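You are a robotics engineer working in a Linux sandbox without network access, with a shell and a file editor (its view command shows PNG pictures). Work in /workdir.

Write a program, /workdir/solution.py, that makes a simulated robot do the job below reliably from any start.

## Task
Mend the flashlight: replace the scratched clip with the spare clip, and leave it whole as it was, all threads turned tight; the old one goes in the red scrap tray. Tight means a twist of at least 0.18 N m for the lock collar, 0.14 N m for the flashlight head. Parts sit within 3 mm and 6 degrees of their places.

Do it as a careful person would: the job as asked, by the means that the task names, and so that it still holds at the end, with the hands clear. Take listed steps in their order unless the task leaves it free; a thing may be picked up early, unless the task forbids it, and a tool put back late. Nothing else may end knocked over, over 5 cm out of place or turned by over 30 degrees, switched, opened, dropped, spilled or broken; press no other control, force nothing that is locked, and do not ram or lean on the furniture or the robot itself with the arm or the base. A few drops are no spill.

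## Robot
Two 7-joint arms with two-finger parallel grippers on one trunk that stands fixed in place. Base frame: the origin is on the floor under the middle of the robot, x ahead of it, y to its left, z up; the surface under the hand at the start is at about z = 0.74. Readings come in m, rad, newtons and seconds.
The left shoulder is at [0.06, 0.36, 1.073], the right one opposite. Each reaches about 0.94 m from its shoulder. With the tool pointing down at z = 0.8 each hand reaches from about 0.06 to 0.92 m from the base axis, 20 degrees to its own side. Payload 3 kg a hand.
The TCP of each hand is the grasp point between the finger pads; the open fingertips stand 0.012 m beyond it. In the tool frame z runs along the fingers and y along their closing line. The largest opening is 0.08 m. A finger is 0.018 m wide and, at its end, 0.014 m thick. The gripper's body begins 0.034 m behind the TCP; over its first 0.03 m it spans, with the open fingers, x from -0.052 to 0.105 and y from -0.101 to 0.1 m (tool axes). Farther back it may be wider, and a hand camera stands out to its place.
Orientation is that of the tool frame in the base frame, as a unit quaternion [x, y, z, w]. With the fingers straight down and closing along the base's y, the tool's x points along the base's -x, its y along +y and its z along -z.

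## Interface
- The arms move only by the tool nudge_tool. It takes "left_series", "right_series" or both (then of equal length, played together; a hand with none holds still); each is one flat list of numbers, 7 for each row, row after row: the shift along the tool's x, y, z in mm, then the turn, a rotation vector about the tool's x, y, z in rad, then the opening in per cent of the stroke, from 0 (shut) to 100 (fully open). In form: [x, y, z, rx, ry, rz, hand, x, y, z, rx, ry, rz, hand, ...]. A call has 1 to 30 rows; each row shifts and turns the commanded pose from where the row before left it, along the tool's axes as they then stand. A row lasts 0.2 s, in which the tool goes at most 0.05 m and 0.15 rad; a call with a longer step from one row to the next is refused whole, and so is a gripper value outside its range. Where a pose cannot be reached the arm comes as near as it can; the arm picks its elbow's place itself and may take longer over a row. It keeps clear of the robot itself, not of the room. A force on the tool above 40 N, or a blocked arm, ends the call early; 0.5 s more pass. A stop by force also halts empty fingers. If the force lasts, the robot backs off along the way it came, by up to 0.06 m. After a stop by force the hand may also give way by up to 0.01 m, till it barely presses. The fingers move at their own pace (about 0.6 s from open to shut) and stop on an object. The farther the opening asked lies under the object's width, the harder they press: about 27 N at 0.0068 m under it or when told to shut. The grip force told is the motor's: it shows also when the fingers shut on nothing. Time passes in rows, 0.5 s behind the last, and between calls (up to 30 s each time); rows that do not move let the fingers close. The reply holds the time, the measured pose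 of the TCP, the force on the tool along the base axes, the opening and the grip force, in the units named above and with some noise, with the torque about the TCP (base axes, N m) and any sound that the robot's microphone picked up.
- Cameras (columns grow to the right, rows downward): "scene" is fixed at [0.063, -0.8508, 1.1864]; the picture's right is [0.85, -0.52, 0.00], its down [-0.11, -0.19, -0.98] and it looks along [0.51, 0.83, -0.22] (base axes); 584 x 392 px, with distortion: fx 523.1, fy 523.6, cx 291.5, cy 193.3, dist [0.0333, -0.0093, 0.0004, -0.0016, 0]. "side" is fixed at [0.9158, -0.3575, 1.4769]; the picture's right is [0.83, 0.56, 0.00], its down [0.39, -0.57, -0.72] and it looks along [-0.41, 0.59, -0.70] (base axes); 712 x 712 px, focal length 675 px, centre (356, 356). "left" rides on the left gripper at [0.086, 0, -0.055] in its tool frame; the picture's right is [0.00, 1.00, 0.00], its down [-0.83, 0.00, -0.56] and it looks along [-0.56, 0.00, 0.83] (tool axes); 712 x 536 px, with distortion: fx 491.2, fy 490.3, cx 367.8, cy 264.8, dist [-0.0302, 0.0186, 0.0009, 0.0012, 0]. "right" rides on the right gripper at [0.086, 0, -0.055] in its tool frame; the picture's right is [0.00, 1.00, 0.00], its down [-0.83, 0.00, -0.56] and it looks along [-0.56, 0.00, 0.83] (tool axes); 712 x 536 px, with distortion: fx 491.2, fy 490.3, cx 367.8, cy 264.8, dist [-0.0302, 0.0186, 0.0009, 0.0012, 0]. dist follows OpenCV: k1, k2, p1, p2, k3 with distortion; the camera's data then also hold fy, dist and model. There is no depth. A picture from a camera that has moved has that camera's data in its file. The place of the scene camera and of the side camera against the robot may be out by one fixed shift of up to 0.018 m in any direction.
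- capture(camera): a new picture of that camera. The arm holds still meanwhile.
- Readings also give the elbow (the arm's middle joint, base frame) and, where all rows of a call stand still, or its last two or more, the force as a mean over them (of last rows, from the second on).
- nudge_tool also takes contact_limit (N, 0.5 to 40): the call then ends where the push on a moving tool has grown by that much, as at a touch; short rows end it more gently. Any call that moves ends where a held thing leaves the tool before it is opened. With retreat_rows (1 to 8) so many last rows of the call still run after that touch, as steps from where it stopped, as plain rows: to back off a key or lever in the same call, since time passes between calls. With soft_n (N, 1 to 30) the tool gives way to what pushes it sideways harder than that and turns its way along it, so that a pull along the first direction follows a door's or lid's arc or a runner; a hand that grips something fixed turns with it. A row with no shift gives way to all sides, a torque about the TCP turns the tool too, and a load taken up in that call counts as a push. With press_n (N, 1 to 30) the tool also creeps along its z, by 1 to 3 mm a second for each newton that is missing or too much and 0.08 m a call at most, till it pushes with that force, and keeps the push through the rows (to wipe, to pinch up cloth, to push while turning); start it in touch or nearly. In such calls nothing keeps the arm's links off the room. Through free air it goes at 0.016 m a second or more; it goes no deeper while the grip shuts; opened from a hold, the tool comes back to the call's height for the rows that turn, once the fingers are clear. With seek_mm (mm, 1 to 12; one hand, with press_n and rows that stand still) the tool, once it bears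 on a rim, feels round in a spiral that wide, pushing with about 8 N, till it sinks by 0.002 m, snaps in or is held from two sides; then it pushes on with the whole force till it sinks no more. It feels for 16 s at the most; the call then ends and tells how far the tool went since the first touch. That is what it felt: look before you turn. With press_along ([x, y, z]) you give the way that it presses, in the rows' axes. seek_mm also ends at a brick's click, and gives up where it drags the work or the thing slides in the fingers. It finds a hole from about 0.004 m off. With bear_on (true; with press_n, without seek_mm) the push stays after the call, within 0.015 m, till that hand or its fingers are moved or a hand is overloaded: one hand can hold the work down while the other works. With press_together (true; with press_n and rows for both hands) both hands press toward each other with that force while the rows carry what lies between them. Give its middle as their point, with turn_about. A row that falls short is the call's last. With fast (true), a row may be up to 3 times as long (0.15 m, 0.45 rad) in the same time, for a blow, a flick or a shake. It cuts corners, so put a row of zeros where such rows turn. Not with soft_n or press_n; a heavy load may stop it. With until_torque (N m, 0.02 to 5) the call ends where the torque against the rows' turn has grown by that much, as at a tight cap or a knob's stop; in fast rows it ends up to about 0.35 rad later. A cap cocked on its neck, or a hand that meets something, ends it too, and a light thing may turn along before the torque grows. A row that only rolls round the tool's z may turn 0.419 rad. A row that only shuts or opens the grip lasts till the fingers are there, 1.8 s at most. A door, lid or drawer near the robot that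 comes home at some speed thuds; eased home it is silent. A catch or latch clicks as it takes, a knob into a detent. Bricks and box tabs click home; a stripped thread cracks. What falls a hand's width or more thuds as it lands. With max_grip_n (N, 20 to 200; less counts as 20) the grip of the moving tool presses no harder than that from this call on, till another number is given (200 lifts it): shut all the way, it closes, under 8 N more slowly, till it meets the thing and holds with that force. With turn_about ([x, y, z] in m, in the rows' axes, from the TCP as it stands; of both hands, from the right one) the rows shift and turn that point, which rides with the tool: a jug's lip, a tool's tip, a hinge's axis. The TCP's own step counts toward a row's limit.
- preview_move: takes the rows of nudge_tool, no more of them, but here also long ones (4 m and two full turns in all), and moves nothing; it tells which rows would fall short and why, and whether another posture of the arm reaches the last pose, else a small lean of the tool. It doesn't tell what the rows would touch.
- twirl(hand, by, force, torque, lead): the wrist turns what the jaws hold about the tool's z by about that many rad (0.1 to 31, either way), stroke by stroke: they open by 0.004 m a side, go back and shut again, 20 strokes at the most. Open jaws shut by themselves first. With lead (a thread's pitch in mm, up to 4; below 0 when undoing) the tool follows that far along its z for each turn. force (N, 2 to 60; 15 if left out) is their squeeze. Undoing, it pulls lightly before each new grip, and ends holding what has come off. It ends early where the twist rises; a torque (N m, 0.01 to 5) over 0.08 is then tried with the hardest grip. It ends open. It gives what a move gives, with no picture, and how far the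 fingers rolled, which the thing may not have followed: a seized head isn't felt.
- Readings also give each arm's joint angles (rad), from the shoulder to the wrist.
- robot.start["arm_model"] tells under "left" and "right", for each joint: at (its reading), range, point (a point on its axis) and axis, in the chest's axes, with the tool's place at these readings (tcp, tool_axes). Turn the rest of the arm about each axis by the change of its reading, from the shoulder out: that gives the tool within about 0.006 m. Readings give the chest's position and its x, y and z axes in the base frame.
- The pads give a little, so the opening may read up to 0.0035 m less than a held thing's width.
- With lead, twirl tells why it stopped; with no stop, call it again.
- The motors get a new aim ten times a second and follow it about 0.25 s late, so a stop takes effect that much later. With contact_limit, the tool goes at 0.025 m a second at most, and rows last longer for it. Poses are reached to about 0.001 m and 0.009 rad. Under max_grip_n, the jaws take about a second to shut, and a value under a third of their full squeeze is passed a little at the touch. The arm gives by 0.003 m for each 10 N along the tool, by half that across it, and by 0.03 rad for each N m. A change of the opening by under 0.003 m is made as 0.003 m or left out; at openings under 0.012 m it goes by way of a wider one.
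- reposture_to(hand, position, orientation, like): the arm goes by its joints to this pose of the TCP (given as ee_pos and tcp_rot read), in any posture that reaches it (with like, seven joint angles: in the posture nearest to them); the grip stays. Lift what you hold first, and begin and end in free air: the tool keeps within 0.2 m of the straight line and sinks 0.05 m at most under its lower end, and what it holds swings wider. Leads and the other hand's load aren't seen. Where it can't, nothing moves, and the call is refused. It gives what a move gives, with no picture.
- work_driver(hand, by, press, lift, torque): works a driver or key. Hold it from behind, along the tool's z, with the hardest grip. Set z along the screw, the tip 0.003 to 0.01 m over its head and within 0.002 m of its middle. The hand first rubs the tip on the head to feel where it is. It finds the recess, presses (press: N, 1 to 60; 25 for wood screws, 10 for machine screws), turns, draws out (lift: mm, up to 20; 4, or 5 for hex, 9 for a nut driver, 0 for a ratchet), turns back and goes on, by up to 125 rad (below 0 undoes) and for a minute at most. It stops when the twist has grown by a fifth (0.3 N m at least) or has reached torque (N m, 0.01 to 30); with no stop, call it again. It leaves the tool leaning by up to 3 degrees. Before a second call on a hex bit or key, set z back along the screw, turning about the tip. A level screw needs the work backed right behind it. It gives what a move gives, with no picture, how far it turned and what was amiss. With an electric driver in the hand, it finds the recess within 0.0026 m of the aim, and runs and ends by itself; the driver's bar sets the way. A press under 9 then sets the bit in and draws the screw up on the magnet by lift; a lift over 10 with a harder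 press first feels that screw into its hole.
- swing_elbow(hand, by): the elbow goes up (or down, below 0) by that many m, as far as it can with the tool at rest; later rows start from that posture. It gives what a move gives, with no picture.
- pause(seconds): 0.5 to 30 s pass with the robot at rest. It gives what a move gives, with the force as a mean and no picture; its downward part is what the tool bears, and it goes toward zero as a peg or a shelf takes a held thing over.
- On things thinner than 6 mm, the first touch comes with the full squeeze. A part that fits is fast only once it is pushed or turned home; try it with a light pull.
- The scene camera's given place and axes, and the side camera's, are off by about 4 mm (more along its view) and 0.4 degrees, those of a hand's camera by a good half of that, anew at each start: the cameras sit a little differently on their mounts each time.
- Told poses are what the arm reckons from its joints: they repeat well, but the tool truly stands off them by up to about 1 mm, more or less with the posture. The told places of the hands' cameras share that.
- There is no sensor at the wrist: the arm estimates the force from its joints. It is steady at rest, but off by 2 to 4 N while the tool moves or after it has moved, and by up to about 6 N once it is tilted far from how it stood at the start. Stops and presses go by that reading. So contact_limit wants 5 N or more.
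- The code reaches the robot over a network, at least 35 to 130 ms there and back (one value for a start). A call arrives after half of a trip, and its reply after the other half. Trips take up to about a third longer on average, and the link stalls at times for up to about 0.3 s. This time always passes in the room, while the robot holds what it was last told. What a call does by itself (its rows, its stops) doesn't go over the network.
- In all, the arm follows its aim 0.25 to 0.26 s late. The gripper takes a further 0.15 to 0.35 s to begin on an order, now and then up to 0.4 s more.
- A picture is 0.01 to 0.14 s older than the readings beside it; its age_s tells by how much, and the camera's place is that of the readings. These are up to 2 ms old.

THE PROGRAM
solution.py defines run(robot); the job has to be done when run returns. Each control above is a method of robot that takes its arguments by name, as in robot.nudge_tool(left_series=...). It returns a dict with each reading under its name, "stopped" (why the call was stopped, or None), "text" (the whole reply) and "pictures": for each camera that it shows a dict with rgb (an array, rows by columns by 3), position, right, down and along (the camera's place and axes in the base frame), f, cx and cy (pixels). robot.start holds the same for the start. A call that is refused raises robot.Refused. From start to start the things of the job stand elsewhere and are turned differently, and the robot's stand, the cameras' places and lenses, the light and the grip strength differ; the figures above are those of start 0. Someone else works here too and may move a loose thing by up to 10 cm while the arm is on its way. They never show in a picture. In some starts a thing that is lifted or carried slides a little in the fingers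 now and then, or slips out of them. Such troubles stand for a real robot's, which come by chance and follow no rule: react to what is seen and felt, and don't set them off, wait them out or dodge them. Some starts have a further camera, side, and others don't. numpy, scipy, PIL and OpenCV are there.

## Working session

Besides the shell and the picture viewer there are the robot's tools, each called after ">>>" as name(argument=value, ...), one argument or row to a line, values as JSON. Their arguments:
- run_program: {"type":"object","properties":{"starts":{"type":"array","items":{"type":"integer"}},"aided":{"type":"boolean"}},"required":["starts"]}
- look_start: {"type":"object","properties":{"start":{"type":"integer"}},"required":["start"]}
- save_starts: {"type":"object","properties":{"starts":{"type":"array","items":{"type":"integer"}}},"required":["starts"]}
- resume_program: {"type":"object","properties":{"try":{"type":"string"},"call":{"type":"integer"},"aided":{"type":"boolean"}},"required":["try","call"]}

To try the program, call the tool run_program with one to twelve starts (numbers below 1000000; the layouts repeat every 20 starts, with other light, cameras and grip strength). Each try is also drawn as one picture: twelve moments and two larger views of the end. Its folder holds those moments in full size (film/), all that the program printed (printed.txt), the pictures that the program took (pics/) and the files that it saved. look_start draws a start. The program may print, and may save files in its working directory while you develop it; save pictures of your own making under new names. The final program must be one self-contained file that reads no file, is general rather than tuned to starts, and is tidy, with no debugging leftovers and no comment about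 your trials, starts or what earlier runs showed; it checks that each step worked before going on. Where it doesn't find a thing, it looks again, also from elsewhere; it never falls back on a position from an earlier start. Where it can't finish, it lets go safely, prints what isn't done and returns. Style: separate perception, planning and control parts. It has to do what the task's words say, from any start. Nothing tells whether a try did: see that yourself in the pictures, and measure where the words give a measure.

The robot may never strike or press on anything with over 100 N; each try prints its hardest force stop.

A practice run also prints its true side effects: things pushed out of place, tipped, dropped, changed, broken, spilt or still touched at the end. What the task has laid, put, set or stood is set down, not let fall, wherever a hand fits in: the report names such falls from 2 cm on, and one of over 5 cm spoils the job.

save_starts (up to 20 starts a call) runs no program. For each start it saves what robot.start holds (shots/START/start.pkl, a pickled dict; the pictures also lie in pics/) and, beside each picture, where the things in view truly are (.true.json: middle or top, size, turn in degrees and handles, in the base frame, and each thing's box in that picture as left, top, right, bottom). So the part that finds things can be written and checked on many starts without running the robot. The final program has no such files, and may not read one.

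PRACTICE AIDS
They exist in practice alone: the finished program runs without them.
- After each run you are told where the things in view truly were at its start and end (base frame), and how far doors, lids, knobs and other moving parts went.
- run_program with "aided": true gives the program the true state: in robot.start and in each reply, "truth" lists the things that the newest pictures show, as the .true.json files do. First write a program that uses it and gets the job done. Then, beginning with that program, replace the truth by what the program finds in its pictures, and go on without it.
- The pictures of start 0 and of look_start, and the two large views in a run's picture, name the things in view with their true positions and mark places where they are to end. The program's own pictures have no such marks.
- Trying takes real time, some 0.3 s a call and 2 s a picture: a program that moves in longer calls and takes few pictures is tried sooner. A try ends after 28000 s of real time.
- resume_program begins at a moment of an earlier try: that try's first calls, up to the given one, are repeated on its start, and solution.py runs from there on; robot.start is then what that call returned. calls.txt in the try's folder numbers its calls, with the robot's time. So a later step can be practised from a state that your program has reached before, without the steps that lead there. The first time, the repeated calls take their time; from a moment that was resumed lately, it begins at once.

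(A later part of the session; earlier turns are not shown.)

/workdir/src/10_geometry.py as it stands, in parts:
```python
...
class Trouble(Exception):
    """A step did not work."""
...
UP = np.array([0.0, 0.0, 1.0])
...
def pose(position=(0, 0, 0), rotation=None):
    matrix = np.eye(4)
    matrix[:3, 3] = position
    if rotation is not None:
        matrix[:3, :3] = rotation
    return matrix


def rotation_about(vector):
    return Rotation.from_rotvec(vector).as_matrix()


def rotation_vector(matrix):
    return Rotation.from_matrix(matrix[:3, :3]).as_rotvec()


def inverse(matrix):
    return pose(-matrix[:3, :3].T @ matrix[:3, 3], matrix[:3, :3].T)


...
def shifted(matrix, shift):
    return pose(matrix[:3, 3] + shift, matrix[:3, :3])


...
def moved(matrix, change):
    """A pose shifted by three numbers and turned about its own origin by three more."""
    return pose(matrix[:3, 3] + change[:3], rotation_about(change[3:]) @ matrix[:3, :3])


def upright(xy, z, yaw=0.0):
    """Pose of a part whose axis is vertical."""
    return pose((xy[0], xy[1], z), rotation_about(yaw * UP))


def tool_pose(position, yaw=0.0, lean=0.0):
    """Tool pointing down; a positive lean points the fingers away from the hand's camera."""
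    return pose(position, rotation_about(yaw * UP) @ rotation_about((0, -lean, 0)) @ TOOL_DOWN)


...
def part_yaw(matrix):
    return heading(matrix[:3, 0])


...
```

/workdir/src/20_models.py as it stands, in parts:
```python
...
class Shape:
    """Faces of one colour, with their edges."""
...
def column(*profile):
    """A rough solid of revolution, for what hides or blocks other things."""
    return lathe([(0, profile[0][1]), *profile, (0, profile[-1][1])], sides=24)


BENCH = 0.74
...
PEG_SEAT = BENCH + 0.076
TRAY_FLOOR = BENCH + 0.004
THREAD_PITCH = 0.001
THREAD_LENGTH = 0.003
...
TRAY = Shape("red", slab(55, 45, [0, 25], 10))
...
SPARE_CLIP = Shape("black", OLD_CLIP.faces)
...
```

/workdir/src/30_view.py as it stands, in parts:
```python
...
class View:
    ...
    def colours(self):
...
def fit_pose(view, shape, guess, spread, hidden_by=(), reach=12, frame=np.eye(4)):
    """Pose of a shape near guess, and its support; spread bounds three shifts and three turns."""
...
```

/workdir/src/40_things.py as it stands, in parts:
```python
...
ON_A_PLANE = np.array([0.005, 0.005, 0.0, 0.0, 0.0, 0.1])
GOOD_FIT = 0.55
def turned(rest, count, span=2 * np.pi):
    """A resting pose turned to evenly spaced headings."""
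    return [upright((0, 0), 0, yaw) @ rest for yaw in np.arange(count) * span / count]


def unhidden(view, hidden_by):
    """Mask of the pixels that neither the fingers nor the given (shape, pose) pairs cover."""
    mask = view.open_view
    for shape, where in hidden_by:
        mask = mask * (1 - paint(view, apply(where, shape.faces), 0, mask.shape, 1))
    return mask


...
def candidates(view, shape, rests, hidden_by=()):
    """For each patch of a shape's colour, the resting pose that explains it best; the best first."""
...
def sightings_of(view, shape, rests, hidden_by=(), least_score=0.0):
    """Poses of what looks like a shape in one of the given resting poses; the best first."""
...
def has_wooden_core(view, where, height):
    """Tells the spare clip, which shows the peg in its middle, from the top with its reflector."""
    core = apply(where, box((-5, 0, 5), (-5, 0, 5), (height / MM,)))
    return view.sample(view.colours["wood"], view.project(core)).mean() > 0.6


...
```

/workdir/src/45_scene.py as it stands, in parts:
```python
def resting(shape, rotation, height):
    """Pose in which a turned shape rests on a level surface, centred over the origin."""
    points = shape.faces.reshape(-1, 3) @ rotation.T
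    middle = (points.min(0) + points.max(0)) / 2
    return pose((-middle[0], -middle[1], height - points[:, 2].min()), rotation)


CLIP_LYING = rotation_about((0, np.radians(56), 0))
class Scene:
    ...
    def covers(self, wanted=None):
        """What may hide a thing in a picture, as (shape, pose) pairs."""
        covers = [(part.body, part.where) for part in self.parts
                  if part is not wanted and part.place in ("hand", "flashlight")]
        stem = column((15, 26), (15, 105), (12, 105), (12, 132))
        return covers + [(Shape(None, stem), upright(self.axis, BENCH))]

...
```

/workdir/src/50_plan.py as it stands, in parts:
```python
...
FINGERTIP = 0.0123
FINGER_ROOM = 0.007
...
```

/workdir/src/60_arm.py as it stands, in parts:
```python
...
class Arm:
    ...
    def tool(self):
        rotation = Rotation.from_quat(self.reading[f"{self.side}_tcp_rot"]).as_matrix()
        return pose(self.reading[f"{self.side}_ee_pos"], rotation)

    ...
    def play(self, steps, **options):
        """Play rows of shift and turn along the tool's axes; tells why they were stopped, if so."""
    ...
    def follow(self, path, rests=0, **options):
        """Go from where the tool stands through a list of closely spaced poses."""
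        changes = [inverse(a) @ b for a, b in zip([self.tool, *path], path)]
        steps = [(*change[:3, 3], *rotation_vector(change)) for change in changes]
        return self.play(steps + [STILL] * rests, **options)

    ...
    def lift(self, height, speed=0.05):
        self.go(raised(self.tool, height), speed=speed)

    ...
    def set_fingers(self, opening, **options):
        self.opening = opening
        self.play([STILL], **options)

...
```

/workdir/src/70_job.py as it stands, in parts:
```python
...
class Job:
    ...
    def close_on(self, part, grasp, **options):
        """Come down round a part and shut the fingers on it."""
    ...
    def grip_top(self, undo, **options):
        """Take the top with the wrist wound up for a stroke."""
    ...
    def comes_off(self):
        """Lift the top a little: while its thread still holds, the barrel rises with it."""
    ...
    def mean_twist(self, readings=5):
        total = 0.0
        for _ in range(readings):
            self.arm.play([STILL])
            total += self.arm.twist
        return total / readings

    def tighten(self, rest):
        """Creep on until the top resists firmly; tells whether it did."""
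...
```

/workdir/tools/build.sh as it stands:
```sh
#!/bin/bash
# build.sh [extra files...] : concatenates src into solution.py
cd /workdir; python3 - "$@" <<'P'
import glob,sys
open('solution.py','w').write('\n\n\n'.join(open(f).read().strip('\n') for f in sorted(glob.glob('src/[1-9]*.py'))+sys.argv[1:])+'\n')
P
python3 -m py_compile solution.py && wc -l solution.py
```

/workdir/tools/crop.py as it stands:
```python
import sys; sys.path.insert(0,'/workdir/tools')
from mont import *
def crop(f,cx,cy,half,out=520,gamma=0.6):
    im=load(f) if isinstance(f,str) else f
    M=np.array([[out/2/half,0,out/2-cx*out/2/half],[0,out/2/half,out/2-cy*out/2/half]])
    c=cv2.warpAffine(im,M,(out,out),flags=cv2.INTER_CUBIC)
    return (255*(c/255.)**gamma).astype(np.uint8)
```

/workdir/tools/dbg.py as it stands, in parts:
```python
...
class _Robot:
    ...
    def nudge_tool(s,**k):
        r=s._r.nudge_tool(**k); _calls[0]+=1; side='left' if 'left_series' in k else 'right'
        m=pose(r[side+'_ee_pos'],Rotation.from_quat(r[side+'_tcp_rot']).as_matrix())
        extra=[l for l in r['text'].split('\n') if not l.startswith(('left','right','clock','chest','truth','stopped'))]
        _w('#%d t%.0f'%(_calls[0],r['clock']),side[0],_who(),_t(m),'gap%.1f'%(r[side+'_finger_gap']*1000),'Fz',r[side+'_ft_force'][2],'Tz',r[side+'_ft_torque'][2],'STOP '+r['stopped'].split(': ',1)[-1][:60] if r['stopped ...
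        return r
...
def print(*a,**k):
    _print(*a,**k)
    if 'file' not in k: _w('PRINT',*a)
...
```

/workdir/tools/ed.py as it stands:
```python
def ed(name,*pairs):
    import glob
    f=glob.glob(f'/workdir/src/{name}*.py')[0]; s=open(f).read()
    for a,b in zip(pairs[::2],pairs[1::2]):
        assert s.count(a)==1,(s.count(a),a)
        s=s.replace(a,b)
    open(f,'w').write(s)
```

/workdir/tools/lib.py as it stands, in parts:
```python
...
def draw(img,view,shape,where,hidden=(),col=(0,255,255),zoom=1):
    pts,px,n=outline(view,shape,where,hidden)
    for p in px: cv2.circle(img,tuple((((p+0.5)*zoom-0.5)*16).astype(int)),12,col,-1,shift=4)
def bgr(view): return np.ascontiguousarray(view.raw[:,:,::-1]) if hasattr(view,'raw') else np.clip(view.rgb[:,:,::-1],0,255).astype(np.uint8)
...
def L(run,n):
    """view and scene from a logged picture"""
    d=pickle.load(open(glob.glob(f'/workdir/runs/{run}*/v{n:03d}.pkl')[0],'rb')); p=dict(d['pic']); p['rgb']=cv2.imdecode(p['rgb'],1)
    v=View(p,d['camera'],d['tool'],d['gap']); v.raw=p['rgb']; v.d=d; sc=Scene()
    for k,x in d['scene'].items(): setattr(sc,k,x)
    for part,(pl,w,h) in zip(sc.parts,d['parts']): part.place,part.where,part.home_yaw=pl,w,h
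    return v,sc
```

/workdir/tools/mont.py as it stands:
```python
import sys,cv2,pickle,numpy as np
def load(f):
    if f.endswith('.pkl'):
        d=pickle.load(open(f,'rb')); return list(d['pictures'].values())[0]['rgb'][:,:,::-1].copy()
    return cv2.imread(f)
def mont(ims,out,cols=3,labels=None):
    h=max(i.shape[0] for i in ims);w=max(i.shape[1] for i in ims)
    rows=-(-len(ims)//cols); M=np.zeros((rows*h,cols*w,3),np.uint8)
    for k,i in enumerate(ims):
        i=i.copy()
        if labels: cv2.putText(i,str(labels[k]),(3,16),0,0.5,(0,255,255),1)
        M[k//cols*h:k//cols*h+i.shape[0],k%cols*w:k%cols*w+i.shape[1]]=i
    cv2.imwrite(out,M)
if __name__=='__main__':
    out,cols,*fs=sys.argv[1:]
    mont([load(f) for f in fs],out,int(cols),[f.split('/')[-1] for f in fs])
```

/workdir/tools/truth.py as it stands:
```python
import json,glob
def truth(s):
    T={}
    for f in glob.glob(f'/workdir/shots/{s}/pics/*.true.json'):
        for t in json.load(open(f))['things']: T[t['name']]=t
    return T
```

>>> resume_program(
  try="016_start0",
  call=19,
  aided=true,
)

```text
start 0: the program ran to its end; ended at 203 s after 144 calls; force stops 0; side effects: light head is still touched; picture: runs/018_start0/film.png
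truly, at the start (base frame, m): flashlight barrel middle [0.705, 0.17, 0.809], turned -90.0 degrees; spare clip middle [0.731, 0.042, 0.79], turned -112.0 degrees; grip ring middle [0.705, 0.17, 0.853], turned -90.0 degrees; lanyard ring middle [0.705, 0.165, 0.86], turned -90.0 degrees; lamp module middle [0.705, 0.17, 0.879], turned -90.0 degrees; lock collar middle [0.705, 0.17, 0.871], turned -90.0 degrees; flashlight head middle [0.705, 0.17, 0.887], turned -90.0 degrees; scratched clip middle [0.703, 0.17, 0.819], turned -90.0 degrees; red scrap tray top [0.61, 0.02, 0.744], turned -90.0 degrees; scrap tray middle [0.61, 0.02, 0.752], turned -90.0 degrees; clip peg middle [0.733, 0.041, 0.781], turned -112.0 degrees; plinth middle [0.83, -0.225, 0.754], turned -97.0 degrees
truly, at the end (base frame, m): flashlight barrel middle [0.705, 0.17, 0.809], turned -89.0 degrees; spare clip middle [0.731, 0.042, 0.79], turned -112.0 degrees; grip ring middle [0.705, 0.17, 0.853], turned -89.0 degrees; lanyard ring middle [0.705, 0.165, 0.86], turned -89.0 degrees; lamp module middle [0.705, 0.17, 0.881], turned -93.0 degrees; lock collar middle [0.705, 0.17, 0.873], turned -99.0 degrees; flashlight head middle [0.705, 0.17, 0.889], turned -99.0 degrees; scratched clip middle [0.704, 0.17, 0.819], turned -89.0 degrees; red scrap tray top [0.61, 0.02, 0.744], turned -90.0 degrees; clip peg middle [0.733, 0.041, 0.781], turned -112.0 degrees; scrap tray middle [0.61, 0.02, 0.752], turned -90.0 degrees; leaflet middle [0.911, 0.063, 0.873], turned -91.0 degrees; plinth middle [0.83, -0.225, 0.754], turned -97.0 degrees
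890 40.0/53.8:6 (wide 7) 40.8/53.8:0 38.8/53.8:0 40.6/53.0:6 (wide 10)
886 40.6/53.5:0 39.0/54.0:0 40.8/53.8:0 39.2/54.2:0
894 40.8/53.8:0 39.5/54.5:0 40.8/53.8:0 39.4/54.2:0
897 40.6/54.5:0 39.8/53.8:0 40.1/54.1:0 39.7/53.8:0
900 40.2/54.2:0 40.3/54.2:0 39.5/53.5:0 40.3/54.2:0
892 40.0/54.0:0 40.8/53.8:0 38.9/53.9:0 40.8/53.8:0
888 38.9/53.9:0 40.7/53.8:0 39.8/53.8:0 40.7/53.8:0
```

```bash
cd /workdir
cd tools && python3 - <<'P'
from ed import ed
ed('45','BENCH + 0.123, 0.0147)','BENCH + 0.123, 0.0197)',
'''        for self.tray in sightings_of(view, TRAY, turned(upright((0, 0), BENCH), 18, np.pi), self.covers()):
            return True
        return False
''','''        rests = turned(upright((0, 0), BENCH), 18, np.pi)
        where = next(sightings_of(view, TRAY, rests, self.covers()), None)
        if where is None and self.tray is not None:
            where, support = fit_pose(view, TRAY, self.tray, ON_A_PLANE, self.covers())
            where = where if support > GOOD_FIT else None
        if where is not None:
            self.tray = where
        return where is not None
''','''CLIP_LYING = rotation_about((0, np.radians(56), 0))
''','''CLIP_LYING = np.radians(56)
''','''        spread = (0.002, 0.0004, 0.002, 0.01, 0.08, 0.04)
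''','''        spread = (0.001, 0.0004, 0.002, 0.01, 0.02 if part is self.top else 0.08, 0.04)
''')
ed('50','''        lying = resting(part.body, CLIP_LYING, TRAY_FLOOR - BENCH)
        return [(scene.tray @ pose((x, y, 0)) @ rest, 20 * np.hypot(x, y)) for rest in turned(lying, 24)
                for x in (-0.012, 0, 0.012) for y in (-0.008, 0, 0.008)]
''','''        options = []
        for steeper, drop, dislike in ((0, 0, 0), (0.2, 0, 1), (0.2, 0.012, 5)):
            lying = resting(part.body, rotation_about((0, CLIP_LYING - steeper, 0)), TRAY_FLOOR - BENCH + drop)
            options += [(scene.tray @ pose((x, y, 0)) @ rest, dislike + 20 * np.hypot(x, y))
                        for rest in turned(lying, 24)
                        for x, y in ((0, 0), (0.012, 0), (-0.012, 0), (0, 0.008), (0, -0.008))]
        return options
''')
ed('70','''        """Come down round a part and shut the fingers on it."""
''','''        """Come down round a part and shut the fingers on it; returns the grasp as it turned out."""
''','''            raise Trouble(f"the fingers did not close on the {part.name}")

    def take''','''            raise Trouble(f"the fingers did not close on the {part.name}")
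        in_hand = inverse(arm.tool) @ part.where
        return inverse(shifted(in_hand, (0, -in_hand[1, 3], 0)))

    def take''','''        self.close_on(part, grasp, max_grip_n=200)
''','''        grasp = self.close_on(part, grasp, max_grip_n=200)
''','''        if not touched:
''','''        if not touched and place != "tray":
''','short=0.012, beyond=0.012','short=0.012, beyond=0.004',
'''        grasp = tool_pose((top.tips + FINGERTIP) * UP, yaw - part_yaw(top.where))
        self.close_on(top, grasp, **options)
        return grasp
''','''        self.close_on(top, tool_pose((top.tips + FINGERTIP) * UP, yaw - part_yaw(top.where)), **options)
''','''        grasp = self.grip_top(True, max_grip_n=200)
''','''        self.grip_top(True, max_grip_n=200)
''','''            if stroke * THREAD_PITCH / 2 > THREAD_LENGTH * 1.1 and self.comes_off():
''','''            grasp = tool_pose((arm.tool[2, 3] - top.seat - THREAD_LENGTH) * UP)
            if stroke * THREAD_PITCH / 2 > THREAD_LENGTH * 1.1 and self.comes_off():
''')
P
cd .. && tools/build.sh tools/dbg.py
```

```text
1468 solution.py
```

>>> run_program(
  starts=[0,1],
  aided=true,
)

```text
start 0: the program ran to its end; ended at 273 s after 135 calls; force stops 0; side effects: none; picture: runs/019_start0/film.png
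truly, at the start (base frame, m): flashlight barrel middle [0.705, 0.17, 0.809], turned -90.0 degrees; spare clip middle [0.731, 0.042, 0.79], turned -112.0 degrees; grip ring middle [0.705, 0.17, 0.853], turned -90.0 degrees; lanyard ring middle [0.705, 0.165, 0.86], turned -90.0 degrees; lamp module middle [0.705, 0.17, 0.879], turned -90.0 degrees; lock collar middle [0.705, 0.17, 0.871], turned -90.0 degrees; flashlight head middle [0.705, 0.17, 0.887], turned -90.0 degrees; scratched clip middle [0.703, 0.17, 0.819], turned -90.0 degrees; red scrap tray top [0.61, 0.02, 0.744], turned -90.0 degrees; scrap tray middle [0.61, 0.02, 0.752], turned -90.0 degrees; clip peg middle [0.733, 0.041, 0.781], turned -112.0 degrees; plinth middle [0.83, -0.225, 0.754], turned -97.0 degrees
truly, at the end (base frame, m): flashlight barrel middle [0.705, 0.17, 0.809], turned -89.0 degrees; spare clip middle [0.731, 0.042, 0.79], turned -112.0 degrees; grip ring middle [0.624, 0.308, 0.744], turned -89.0 degrees; lanyard ring middle [0.584, 0.237, 0.743], turned -170.0 degrees; lamp module middle [0.706, 0.281, 0.756], turned -36.0 degrees; lock collar middle [0.706, 0.281, 0.748], turned -36.0 degrees; flashlight head middle [0.706, 0.281, 0.765], turned -36.0 degrees; scratched clip middle [0.618, 0.02, 0.746], turned 90.0 degrees; red scrap tray top [0.61, 0.02, 0.744], turned -90.0 degrees; clip peg middle [0.733, 0.041, 0.781], turned -112.0 degrees; leaflet middle [0.911, 0.063, 0.873], turned -91.0 degrees; scrap tray middle [0.61, 0.02, 0.752], turned -90.0 degrees; plinth middle [0.83, -0.225, 0.754], turned -97.0 degrees; plinth middle [0.915, -0.225, 0.754], turned -88.0 degrees; plinth middle [0.815, -0.295, 0.754], turned -86.0 degrees; plinth middle [0.895, -0.295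, 0.754], turned -81.0 degrees
Trying again: the spare clip is no longer where it was.
Trying again: the spare clip is no longer where it was.
Trying again: the spare clip is no longer where it was.
Trying again: the spare clip is no longer where it was.
Trying again: the spare clip is no longer where it was.
Trying again: the spare clip is no longer where it was.
Stopped: the spare clip could not be put on the flashlight. Not done: fit the spare clip; put back the grip ring; put back the lanyard ring; put back the top; screw the top tight; look the work over.

start 1: the program ran to its end; ended at 486 s after 314 calls; force stops 0; side effects: none; picture: runs/019_start1/film.png
truly, at the start (base frame, m): flashlight barrel middle [0.755, 0.07, 0.809], turned -90.0 degrees; spare clip middle [0.774, -0.141, 0.79], turned -107.0 degrees; grip ring middle [0.755, 0.07, 0.853], turned -90.0 degrees; lanyard ring middle [0.755, 0.065, 0.86], turned -90.0 degrees; lamp module middle [0.755, 0.07, 0.879], turned -90.0 degrees; lock collar middle [0.755, 0.07, 0.871], turned -90.0 degrees; flashlight head middle [0.755, 0.07, 0.887], turned -90.0 degrees; scratched clip middle [0.753, 0.07, 0.819], turned -90.0 degrees; red scrap tray top [0.682, -0.031, 0.744], turned 169.0 degrees; clip peg middle [0.776, -0.141, 0.781], turned -107.0 degrees; scrap tray middle [0.682, -0.031, 0.752], turned 169.0 degrees; short ruler middle [0.857, -0.485, 0.826], turned -90.0 degrees; plinth middle [0.88, -0.325, 0.754], turned -97.0 degrees; plinth middle [0.865, -0.395, 0.754], turned -86.0 degrees
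truly, at the end (base frame, m): flashlight barrel middle [0.755, 0.07, 0.809], turned -91.0 degrees; spare clip middle [0.754, 0.07, 0.819], turned -91.0 degrees; grip ring middle [0.755, 0.07, 0.853], turned -90.0 degrees; lanyard ring middle [0.754, 0.065, 0.86], turned -90.0 degrees; lamp module middle [0.755, 0.07, 0.879], turned 34.0 degrees; lock collar middle [0.755, 0.07, 0.871], turned 34.0 degrees; flashlight head middle [0.755, 0.07, 0.887], turned 34.0 degrees; scratched clip middle [0.698, -0.027, 0.748], turned 138.0 degrees; red scrap tray top [0.682, -0.031, 0.744], turned 169.0 degrees; scrap tray middle [0.682, -0.031, 0.752], turned 169.0 degrees; clip peg middle [0.776, -0.141, 0.781], turned -107.0 degrees; leaflet middle [0.984, -0.014, 0.873], turned -97.0 degrees
The flashlight is mended.
```

```bash
cd /workdir; cp -r src src_v1; grep -A300 "plan_pick ('spare" runs/019_start1/log.txt | grep -v "find_part\|find_tray\|survey" | cut -c1-165 | awk 'NR<=48'; echo ...; grep "screw_on\|mean_twist" runs/019_start1/log.txt | grep -v "mean_twist<\|set_fingers" | cut -c1-150 | tail -48; grep -h "comes_off [TF]" runs/019*/log.txt
```

```text
      plan_pick ('spare clip', 'right', '[0.0 0.0 8.5] y0.0 l18.0')
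#102 t205 l travel<stand_aside<use<take [399.6 419.1 1119.8] y0.1 l0.2 gap46.8 Fz 0.4 Tz 0.02  
#103 t212 r travel<calibrate<use<take [678.4 -9.6 963.9] y-32.6 l0.3 gap80.1 Fz -2.0 Tz 0.14  
#104 t213 r travel<calibrate<use<take [717.3 46.4 942.2] y-37.1 l0.3 gap80.1 Fz -1.2 Tz 0.08  
      look v020 #105 calibrate<use<take 
#106 t217 r travel<calibrate<use<take [717.0 46.3 907.0] y31.6 l0.3 gap80.1 Fz -1.2 Tz 0.19  
      look v021 #107 calibrate<use<take 
#108 t220 r travel<calibrate<use<take [717.0 46.9 940.4] y100.5 l0.3 gap80.1 Fz -0.7 Tz -0.04  
      look v022 #109 calibrate<use<take 
#110 t224 r travel<calibrate<use<take [717.2 46.3 906.0] y169.2 l0.1 gap80.1 Fz -0.2 Tz 0.05  
      look v023 #111 calibrate<use<take 
      calibrate (array([-1.3,  0.1,  3.2]), array([-1. ,  2.6,  1.9]), 0.95)
#112 t231 r travel<look_down_on<inspect<take [776.7 -140.9 875.6] y-20.7 l0.0 gap80.1 Fz -1.0 Tz 0.09  
      look v024 #113 look_down_on<inspect<take 
#114 t233 r travel<close_on<take [775.6 -141.2 869.5] y-16.9 l17.9 gap48.0 Fz -2.4 Tz 0.07  
#115 t236 r lower<close_on<take [776.1 -141.9 828.5] y-16.9 l17.9 gap48.0 Fz -0.8 Tz -0.16  
#116 t237 r close_on<take [774.7 -141.0 824.6] y-16.4 l17.9 gap48.0 Fz -0.9 Tz 0.06  
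#117 t238 r set_fingers<close_on<take [774.8 -141.1 824.6] y-16.4 l17.9 gap33.9 Fz -0.9 Tz 0.08  
#118 t239 r lift<take [774.4 -141.0 843.1] y-16.4 l17.9 gap33.9 Fz -0.7 Tz 0.03  
#119 t243 r travel<put_on_flashlight [756.2 44.8 945.3] y1.8 l18.1 gap33.9 Fz -2.2 Tz -0.06  
      look v025 #120 check_load<put_on_flashlight spare clip [0.755, 0.045, 0.911] y-88.0 t0
      measure_grasp spare clip sup 0.86 change mm [-0.1 -0.   0.2] deg [-0.   0.7  0. ] -> [756.6 44.8 936.5] y1.6 t0.5
      measure_axis (True, array([755.3,  69.6]))
#121 t245 r put_on_flashlight [755.0 69.2 910.5] y2.2 l18.6 gap33.9 Fz -2.2 Tz -0.1  
#122 t246 r lower<put_on_flashlight [755.1 69.1 889.6] y2.3 l18.6 gap33.9 Fz -1.4 Tz 0.15  
      look v026 #123 check_load<put_on_flashlight spare clip [0.754, 0.069, 0.855] y-88.0 t1
      measure_grasp spare clip sup 0.83 change mm [-0.  0.  0.] deg [-0.   0.1 -0.1] -> [755.6 69.1 880.8] y2.1 t0.2
#124 t248 r put_on_flashlight [754.8 69.6 885.7] y1.7 l18.6 gap33.9 Fz -1.6 Tz 0.0  
#125 t249 r put_on_flashlight [754.7 69.9 883.5] y1.7 l18.6 gap33.9 Fz -1.5 Tz -0.05  
#126 t251 r lower<land<put_on_flashlight [755.0 70.2 853.6] y1.7 l18.6 gap33.9 Fz -1.8 Tz 0.07 STOP the force on the tool changed by as much as was asked; the c 
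#127 t252 r set_fingers<land<put_on_flashlight [755.1 70.2 853.6] y1.7 l18.6 gap48.0 Fz -1.7 Tz 0.09  
#128 t254 r lift<land<put_on_flashlight [754.9 70.0 898.8] y1.8 l18.4 gap48.0 Fz -0.6 Tz -0.04  
#129 t256 r travel<look_down_on<inspect<put_on_flashlight [716.9 45.6 925.4] y1.9 l0.3 gap48.0 Fz -1.4 Tz -0.13  
      look v027 #130 look_down_on<inspect<put_on_flashlight 
      measure_axis (True, array([755.2,  69.3]))
      measure_seated ('spare clip', '[755.1 69.7 845.2] y0.8 t0.0')
      plan_pick ('grip ring', 'left', '[0.0 0.0 13.5] y0.0 l0.0')
#133 t263 r travel<stand_aside<use<take [399.5 -419.5 1119.2] y-0.2 l0.4 gap48.0 Fz -0.8 Tz 0.07  
#134 t270 l travel<look_down_on<inspect<take [714.7 224.2 803.4] y-40.5 l0.1 gap46.8 Fz -0.1 Tz 0.12  
#135 t271 l travel<look_down_on<inspect<take [714.7 224.3 803.7] y-40.5 l0.1 gap46.8 Fz 0.0 Tz 0.14  
      look v029 #136 look_down_on<inspect<take 
#137 t273 l travel<close_on<take [714.7 224.5 798.4] y-40.5 l0.1 gap55.8 Fz 0.0 Tz 0.02  
#138 t275 l lower<close_on<take [714.7 224.0 756.4] y-40.5 l0.1 gap55.8 Fz 0.9 Tz 0.17  
#139 t276 l close_on<take [714.3 224.0 753.1] y-40.4 l0.3 gap55.8 Fz 0.0 Tz 0.1  
#140 t278 l set_fingers<close_on<take [714.4 224.0 753.2] y-40.4 l0.3 gap42.0 Fz 0.1 Tz 0.11  
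#141 t279 l lift<take [714.3 223.7 765.5] y-40.4 l0.3 gap42.0 Fz -0.3 Tz 0.12  
#142 t282 l travel<put_on_flashlight [754.3 94.6 950.5] y1.3 l0.2 gap42.0 Fz -0.7 Tz 0.07  
      look v030 #143 check_load<put_on_flashlight grip ring [0.754, 0.095, 0.941] y-87.0 t0
...
#224 t408 l roll<screw_on [756.2 70.5 892.4] y-159.6 l0.5 gap40.8 Fz 0.0 Tz 0.02  
#226 t411 l roll<regrip<screw_on [756.0 70.1 892.1] y21.1 l0.4 gap53.7 Fz -3.6 Tz 0.16  
#228 t415 l roll<screw_on [755.6 70.1 891.8] y-159.3 l0.3 gap40.8 Fz -0.6 Tz 0.12  
#230 t418 l roll<regrip<screw_on [756.2 70.5 891.8] y21.3 l0.5 gap53.7 Fz 0.8 Tz 0.04  
#232 t421 l roll<screw_on [755.8 69.8 891.4] y-17.0 l0.4 gap40.5 Fz -0.3 Tz 0.16 STOP the torque grew by the amount asked; the commanded pose is n 
#233 t422 l roll<tighten<screw_on [755.8 69.8 891.4] y-17.5 l0.5 gap40.5 Fz -0.3 Tz 0.23  
#234 t422 l roll<tighten<screw_on [755.8 69.8 891.4] y-17.9 l0.4 gap40.5 Fz -0.3 Tz 0.24  
#235 t423 l roll<tighten<screw_on [755.7 69.8 891.4] y-18.8 l0.4 gap40.5 Fz -0.4 Tz 0.15  
#236 t424 l roll<tighten<screw_on [755.6 69.7 891.4] y-19.3 l0.4 gap40.5 Fz -0.5 Tz 0.09  
#237 t425 l roll<tighten<screw_on [755.5 69.7 891.4] y-19.6 l0.3 gap40.5 Fz -0.4 Tz 0.28  
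#238 t426 l roll<tighten<screw_on [755.5 69.7 891.4] y-20.3 l0.4 gap40.5 Fz 0.3 Tz 0.18  
#239 t426 l roll<tighten<screw_on [755.4 69.7 891.4] y-20.9 l0.3 gap40.5 Fz 0.2 Tz 0.19  
#240 t427 l roll<tighten<screw_on [755.4 69.7 891.4] y-21.9 l0.3 gap40.5 Fz -0.4 Tz 0.39  
      mean_twist 0.34
#246 t432 l roll<tighten<screw_on [755.4 69.7 891.4] y-22.6 l0.3 gap40.5 Fz 0.0 Tz 0.34  
      mean_twist 0.32
#252 t436 l roll<tighten<screw_on [755.4 69.7 891.4] y-23.3 l0.4 gap40.5 Fz -0.2 Tz 0.31  
#253 t437 l roll<tighten<screw_on [755.3 69.7 891.4] y-23.9 l0.4 gap40.5 Fz -0.6 Tz 0.23  
#254 t438 l roll<tighten<screw_on [755.3 69.7 891.4] y-24.5 l0.4 gap40.5 Fz -0.9 Tz 0.3  
#255 t438 l roll<tighten<screw_on [755.3 69.7 891.4] y-25.1 l0.4 gap40.5 Fz -0.8 Tz 0.17  
#256 t439 l roll<tighten<screw_on [755.3 69.7 891.4] y-25.8 l0.4 gap40.5 Fz -0.3 Tz 0.21  
#257 t440 l roll<tighten<screw_on [755.4 69.7 891.4] y-26.5 l0.4 gap40.5 Fz -0.6 Tz 0.37  
      mean_twist 0.35
#263 t444 l roll<tighten<screw_on [755.3 69.8 891.4] y-27.0 l0.5 gap40.5 Fz -0.7 Tz 0.42  
      mean_twist 0.37
#269 t449 l roll<tighten<screw_on [755.7 69.6 891.4] y-27.8 l0.4 gap40.5 Fz -0.8 Tz 0.33  
      mean_twist 0.28
#275 t453 l roll<tighten<screw_on [755.8 69.5 891.4] y-28.5 l0.4 gap40.5 Fz -0.7 Tz 0.37  
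      mean_twist 0.31
#281 t458 l roll<tighten<screw_on [755.8 69.5 891.4] y-29.1 l0.4 gap40.5 Fz -1.2 Tz 0.29  
#282 t458 l roll<tighten<screw_on [755.9 69.5 891.2] y-30.3 l0.4 gap40.2 Fz -0.2 Tz 0.25  
#283 t459 l roll<tighten<screw_on [755.9 69.5 891.2] y-30.7 l0.4 gap40.2 Fz -0.5 Tz 0.3  
#284 t460 l roll<tighten<screw_on [756.0 69.4 891.2] y-31.3 l0.4 gap40.2 Fz 0.1 Tz 0.26  
#285 t461 l roll<tighten<screw_on [755.8 69.5 891.2] y-32.2 l0.4 gap39.9 Fz -0.1 Tz 0.27  
#286 t462 l roll<tighten<screw_on [755.9 69.4 891.2] y-32.8 l0.3 gap39.9 Fz 0.0 Tz 0.35  
      mean_twist 0.3
#292 t466 l roll<tighten<screw_on [756.0 69.3 891.2] y-33.6 l0.3 gap39.9 Fz -0.1 Tz 0.27  
#293 t467 l roll<tighten<screw_on [755.9 69.4 891.2] y-34.3 l0.4 gap39.6 Fz -0.3 Tz 0.24  
#294 t468 l roll<tighten<screw_on [756.0 69.3 891.3] y-35.0 l0.4 gap39.6 Fz -0.3 Tz 0.17  
#295 t469 l roll<tighten<screw_on [756.2 69.2 891.3] y-35.7 l0.3 gap39.3 Fz 0.0 Tz 0.24  
#296 t469 l roll<tighten<screw_on [755.4 69.5 891.4] y-36.6 l0.2 gap39.3 Fz 0.7 Tz 0.25  
#297 t470 l roll<tighten<screw_on [755.5 69.5 891.4] y-36.8 l0.3 gap39.0 Fz 0.5 Tz 0.33  
      mean_twist 0.26
#303 t475 l roll<tighten<screw_on [755.9 69.2 891.4] y-37.9 l0.3 gap39.0 Fz 0.4 Tz 0.17  
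#304 t476 l roll<tighten<screw_on [755.9 69.2 891.4] y-38.1 l0.3 gap39.0 Fz 0.3 Tz 0.22  
#305 t477 l roll<tighten<screw_on [756.0 69.2 891.4] y-38.4 l0.4 gap39.0 Fz 0.3 Tz 0.45  
      mean_twist 0.46
#312 t483 l lift<screw_on [755.5 69.4 936.7] y-39.6 l0.4 gap54.0 Fz -0.9 Tz 0.02  
      comes_off True
      comes_off True
```

```bash
cd /workdir/tools && grep -A3 "plan_pick ('spare" ../runs/019_start0/log.txt | head -4 | cut -c1-150; python3 - <<'P'
from lib import *
n=[int(l.split()[1][1:]) for l in open('../runs/019_start0/log.txt') if ' look ' in l and 'inspect' in l][-1]
v,sc=L('019_start0',n); im=bgr(v).copy(); draw(im,v,SPARE_CLIP,sc.spare.where)
rests=turned(upright((0,0),PEG_SEAT),24)
for g,s in candidates(v,SPARE_CLIP,rests,sc.covers(sc.spare)):
    w,sup=fit_pose(v,SPARE_CLIP,g,ON_A_PLANE,sc.covers(sc.spare),14); print(g[:3,3],s,sup,has_wooden_core(v,w,.007))
cv2.imwrite('../view/a.png',np.hstack([im,cv2.cvtColor((v.colours['black']*unhidden(v,sc.covers(sc.spare))*200+v.paper*50).astype(np.uint8),cv2.COLOR_GRAY2BGR)]))
P
```

```text
      plan_pick ('spare clip', 'left', '[0.0 0.0 6.3] y30.0 l0.0')
#102 t212 l travel<look_down_on<inspect<take [732.8 42.0 874.2] y7.2 l0.2 gap48.1 Fz 0.4 Tz -0.03  
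      look v020 #103 look_down_on<inspect<take 
      find_part ('spare clip', False)
[0.73299464 0.04198173 0.816     ] 0.611963152885437 0.43373493975903615 True
[0.68982852 0.10884413 0.816     ] 0.29996493458747864 0.21568627450980393 False
```

View /workdir/view/a.png

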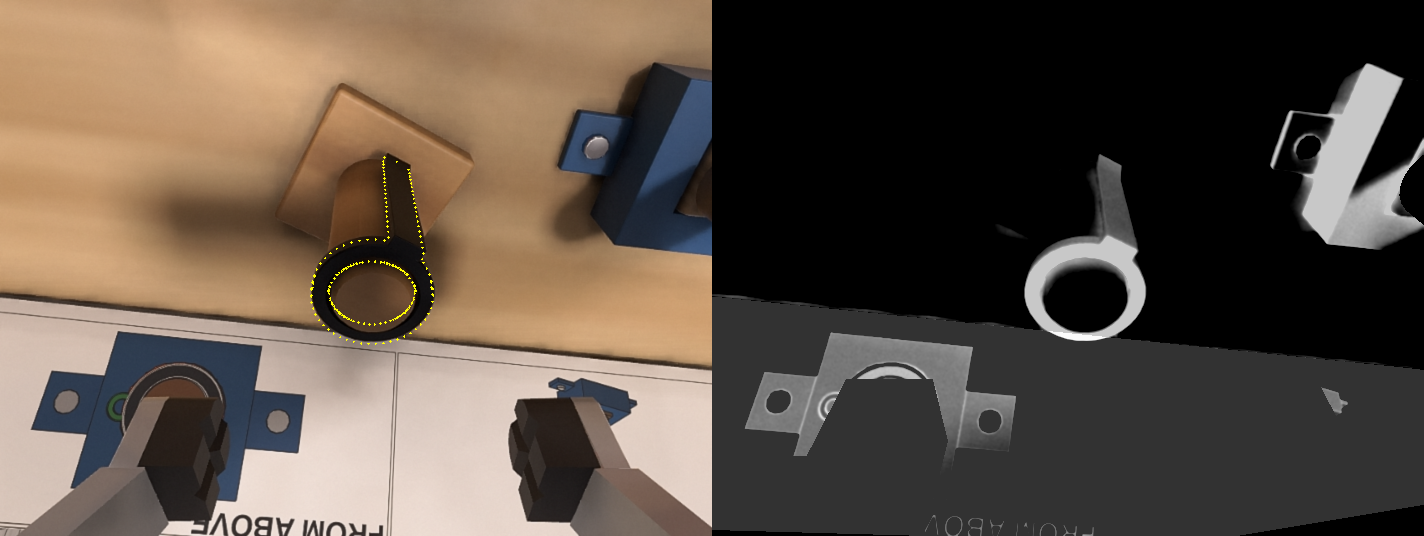

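```bash
cd /workdir/tools && grep -A400 "plan_pick ('top'" ../runs/019_start1/log.txt | grep -v "mean_twist<\|tighten<\|find_part\|find_tray\|regrip" | cut -c1-170 | head -42; grep -ci "crack\|heard\|sound" ../runs/019_start1/log.txt; python3 - <<'P'
from lib import *
ns=[int(l.split()[1][1:]) for l in open('../runs/019_start1/log.txt') if ' look ' in l][-3:]
for n in ns:
    v,sc=L('019_start1',n); print(n,{k:(t['centre'][2],t['yaw']) for k,t in v.d['truth'].items() if k in('flashlight barrel','lock collar','flashlight head')})
P
```

```text
      plan_pick ('top', 'left', '[0.0 0.0 32.0] y30.0 l0.0')
#177 t337 l travel<look_down_on<inspect<take [785.5 178.3 833.4] y-90.5 l0.0 gap47.1 Fz -0.8 Tz -0.05  
      look v039 #178 look_down_on<inspect<take 
#179 t339 l travel<close_on<take [784.1 177.4 817.2] y-90.4 l0.0 gap54.0 Fz -0.1 Tz 0.13  
#180 t342 l lower<close_on<take [784.2 176.9 774.8] y-90.5 l0.0 gap54.0 Fz -0.6 Tz -0.05  
#181 t343 l close_on<take [783.7 177.3 771.7] y-90.5 l0.0 gap54.0 Fz -0.4 Tz 0.06  
#182 t344 l set_fingers<close_on<take [783.8 177.3 771.8] y-90.4 l0.2 gap39.3 Fz -0.3 Tz 0.05  
#183 t345 l lift<take [784.0 177.2 783.7] y-90.5 l0.0 gap39.3 Fz -2.0 Tz 0.08  
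#184 t350 l travel<put_on_flashlight [743.1 91.8 967.7] y30.5 l0.2 gap39.3 Fz -0.8 Tz 0.23  
      look v040 #185 check_load<put_on_flashlight flashlight head [0.743, 0.092, 0.961] y70.0 t0
      measure_grasp top sup 1.00 change mm [-0.3  0.2 -0.2] deg [-0.   0.4 -0.5] -> [743.1 92.1 936.1] y1.1 t0.3
      measure_axis (True, array([755.3,  70.2]))
#186 t352 l put_on_flashlight [754.5 69.9 934.0] y29.2 l0.6 gap39.3 Fz -0.9 Tz 0.12  
#187 t354 l lower<put_on_flashlight [754.6 70.0 913.1] y29.2 l0.6 gap39.3 Fz -1.0 Tz 0.03  
      look v041 #188 check_load<put_on_flashlight flashlight head [0.754, 0.07, 0.906] y69.0 t1
      measure_grasp top sup 1.00 change mm [-0.  -0.   0.1] deg [-0.1  0.1  0. ] -> [754.9 70.4 881.4] y-0.2 t0.2
#189 t355 l put_on_flashlight [755.9 69.6 909.1] y29.7 l0.5 gap39.3 Fz -1.6 Tz 0.03  
#190 t356 l put_on_flashlight [754.7 69.6 906.3] y29.7 l0.6 gap39.3 Fz -1.1 Tz 0.09  
#191 t357 l lower<land<put_on_flashlight [754.6 69.8 897.5] y29.7 l0.5 gap39.3 Fz -0.6 Tz 0.09 STOP the force on the tool changed by as much as was asked; the c 
#192 t358 l set_fingers<land<put_on_flashlight [754.6 69.8 897.4] y29.7 l0.5 gap53.4 Fz -0.7 Tz 0.06  
#193 t360 l lift<land<put_on_flashlight [754.7 69.8 942.5] y29.7 l0.5 gap53.4 Fz -0.5 Tz 0.0  
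#194 t362 l travel<look_down_on<inspect<put_on_flashlight [754.6 70.5 959.0] y29.7 l0.2 gap53.4 Fz -0.5 Tz -0.04  
      look v042 #195 look_down_on<inspect<put_on_flashlight 
      measure_axis (True, array([755.3,  70.5]))
#196 t363 l travel<look_down_on<inspect<grip_top<screw_on [755.4 70.5 958.6] y19.5 l0.2 gap53.4 Fz -0.7 Tz 0.1  
      look v043 #197 look_down_on<inspect<grip_top<screw_on 
      measure_axis (True, array([755.6,  70.4]))
#198 t365 l travel<close_on<grip_top<screw_on [755.6 70.8 942.6] y19.8 l0.5 gap53.4 Fz -1.0 Tz 0.08  
#199 t367 l lower<close_on<grip_top<screw_on [755.6 70.5 901.9] y19.8 l0.5 gap53.4 Fz -0.5 Tz 0.11  
#200 t368 l close_on<grip_top<screw_on [756.0 70.3 897.0] y19.8 l0.4 gap53.4 Fz -1.1 Tz 0.04  
#201 t370 l set_fingers<close_on<grip_top<screw_on [756.0 70.2 897.0] y19.8 l0.4 gap40.8 Fz -1.0 Tz 0.06  
      mean_twist 0.05
#207 t375 l lift<screw_on [756.0 70.2 897.0] y19.8 l0.3 gap40.8 Fz -1.0 Tz 0.06  
#208 t378 l roll<screw_on [755.9 69.8 896.6] y-160.5 l0.3 gap40.8 Fz 3.3 Tz -0.05  
#212 t385 l roll<screw_on [756.1 70.3 895.3] y-159.9 l0.3 gap40.8 Fz -1.5 Tz 0.06  
#216 t393 l roll<screw_on [756.1 70.1 894.6] y-160.2 l0.2 gap40.8 Fz 3.0 Tz 0.18  
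#220 t401 l roll<screw_on [755.7 70.4 893.6] y-159.5 l0.3 gap40.8 Fz 0.0 Tz 0.24  
#224 t408 l roll<screw_on [756.2 70.5 892.4] y-159.6 l0.5 gap40.8 Fz 0.0 Tz 0.02  
#228 t415 l roll<screw_on [755.6 70.1 891.8] y-159.3 l0.3 gap40.8 Fz -0.6 Tz 0.12  
#232 t421 l roll<screw_on [755.8 69.8 891.4] y-17.0 l0.4 gap40.5 Fz -0.3 Tz 0.16 STOP the torque grew by the amount asked; the commanded pose is n 
      mean_twist 0.34
      mean_twist 0.32
0
42 {'flashlight barrel': (0.809, -90.0), 'lock collar': (0.874, 69.0), 'flashlight head': (0.89, 69.0)}
43 {'flashlight barrel': (0.809, -90.0), 'lock collar': (0.874, 69.0), 'flashlight head': (0.89, 69.0)}
44 {'flashlight barrel': (0.809, -91.0), 'lock collar': (0.871, 34.0), 'flashlight head': (0.887, 34.0)}
```

```bash
cd /workdir
cd tools && python3 - <<'P'
from ed import ed
ed('20','''TOP = Shape(None,''','''PEG_TIP = Shape(None, column((12.2, 4), (12.2, 7)))
TOP = Shape(None,''')
ed('40','''def sightings_of(view, shape, rests, hidden_by=(), least_score=0.0):
    """Poses of what looks like a shape in one of the given resting poses; the best first."""
''','''def sightings_of(view, shape, rests, hidden_by=(), least_score=0.0, cores=()):
    """Poses of what looks like a shape in one of the given resting poses; the best first.

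    cores are shapes that stand in its hole.
    """
''','''        where, support = fit_pose(view, shape, guess, ON_A_PLANE, hidden_by, reach)
        if score > least''','''        covers = [*hidden_by, *((core, guess) for core in cores)]
        where, support = fit_pose(view, shape, guess, ON_A_PLANE, covers, reach)
        if score > least''')
ed('45','BENCH + 0.123, 0.0197)','BENCH + 0.123, 0.0207)',
'''        for where in sightings_of(view, part.look, rests, self.covers(part), 0.42 if part is self.top else 0):
''','''        least_score = 0.42 if part is self.top else 0
        cores = [PEG_TIP] if part.place == "peg" else []
        for where in sightings_of(view, part.look, rests, self.covers(part), least_score, cores):
''')
ed('60','''        changes = [inverse(a) @ b for a, b in zip([self.tool, *path], path)]
        steps = [(*change[:3, 3], *rotation_vector(change)) for change in changes]
        return''','''        reached, steps = self.tool, []
        for target in path:
            change = inverse(reached) @ target
            steps.append(np.r_[change[:3, 3].round(4), rotation_vector(change).round(3)])
            reached = reached @ moved(np.eye(4), steps[-1])
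        return''','''        return self.play([np.array([0, 0, advance, 0, 0, angle]) / count] * count, **options)
''','''        shares = np.arange(1, count + 1) / count
        return self.follow([self.tool @ upright((0, 0), share * advance, share * angle) for share in shares],
                           **options)
''')
ed('70','TIGHT_TWIST = 0.38','TIGHT_TWIST = 0.33',
'''    def tighten(self, rest):
        """Creep on until the top resists firmly; tells whether it did."""
        arm = self.arm
        for _ in range(45):
''','''    def tighten(self):
        """Creep on with the full grip until the top resists firmly; tells whether it did."""
        arm = self.arm
        arm.set_fingers(self.scene.top.width + 2 * FINGER_ROOM)
        rest = self.mean_twist(8)
        arm.set_fingers(0, max_grip_n=200)
        for _ in range(60):
''','''        self.grip_top(False, max_grip_n=22)
        rest = self.mean_twist()
        arm.lift(-0.001)
''','''        self.grip_top(False, max_grip_n=22)
''','self.tighten(rest)','self.tighten()')
P
sed -i "s/'Fz',r\[side+'_ft_force'\]\[2\]/'G%.0f'%r[side+'_finger_force'],'Fz',r[side+'_ft_force'][2]/" dbg.py
python3 - <<'P'
from lib import *
n=[int(l.split()[1][1:]) for l in open('../runs/019_start0/log.txt') if ' look ' in l and 'inspect' in l][-1]
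for run,n in (('019_start0',n),('019_start1',24),('019_start1',6)):
    v,sc=L(run,n)
    for g,s in candidates(v,SPARE_CLIP,turned(upright((0,0),PEG_SEAT),24),sc.covers(sc.spare))[:2]:
        w,sup=fit_pose(v,SPARE_CLIP,g,ON_A_PLANE,sc.covers(sc.spare)+[(PEG_TIP,g)],14); print(run,(w[:3,3]*1000).round(1),round(np.degrees(part_yaw(w)),1),round(s,2),round(sup,2),has_wooden_core(v,w,.007))
P
cd .. && tools/build.sh tools/dbg.py
```

```text
019_start0 [731.8  41.4 816. ] -118.1 0.61 0.79 True
019_start0 [690.2 108.8 816. ] -135.4 0.3 0.33 False
019_start1 [ 775.  -141.1  816. ] -16.7 0.63 0.95 True
019_start1 [ 776.9 -141.8  816. ] -21.4 0.41 0.68 True
019_start1 [ 842.1 -269.6  816. ] 119.7 0.29 0.26 False
1481 solution.py
```

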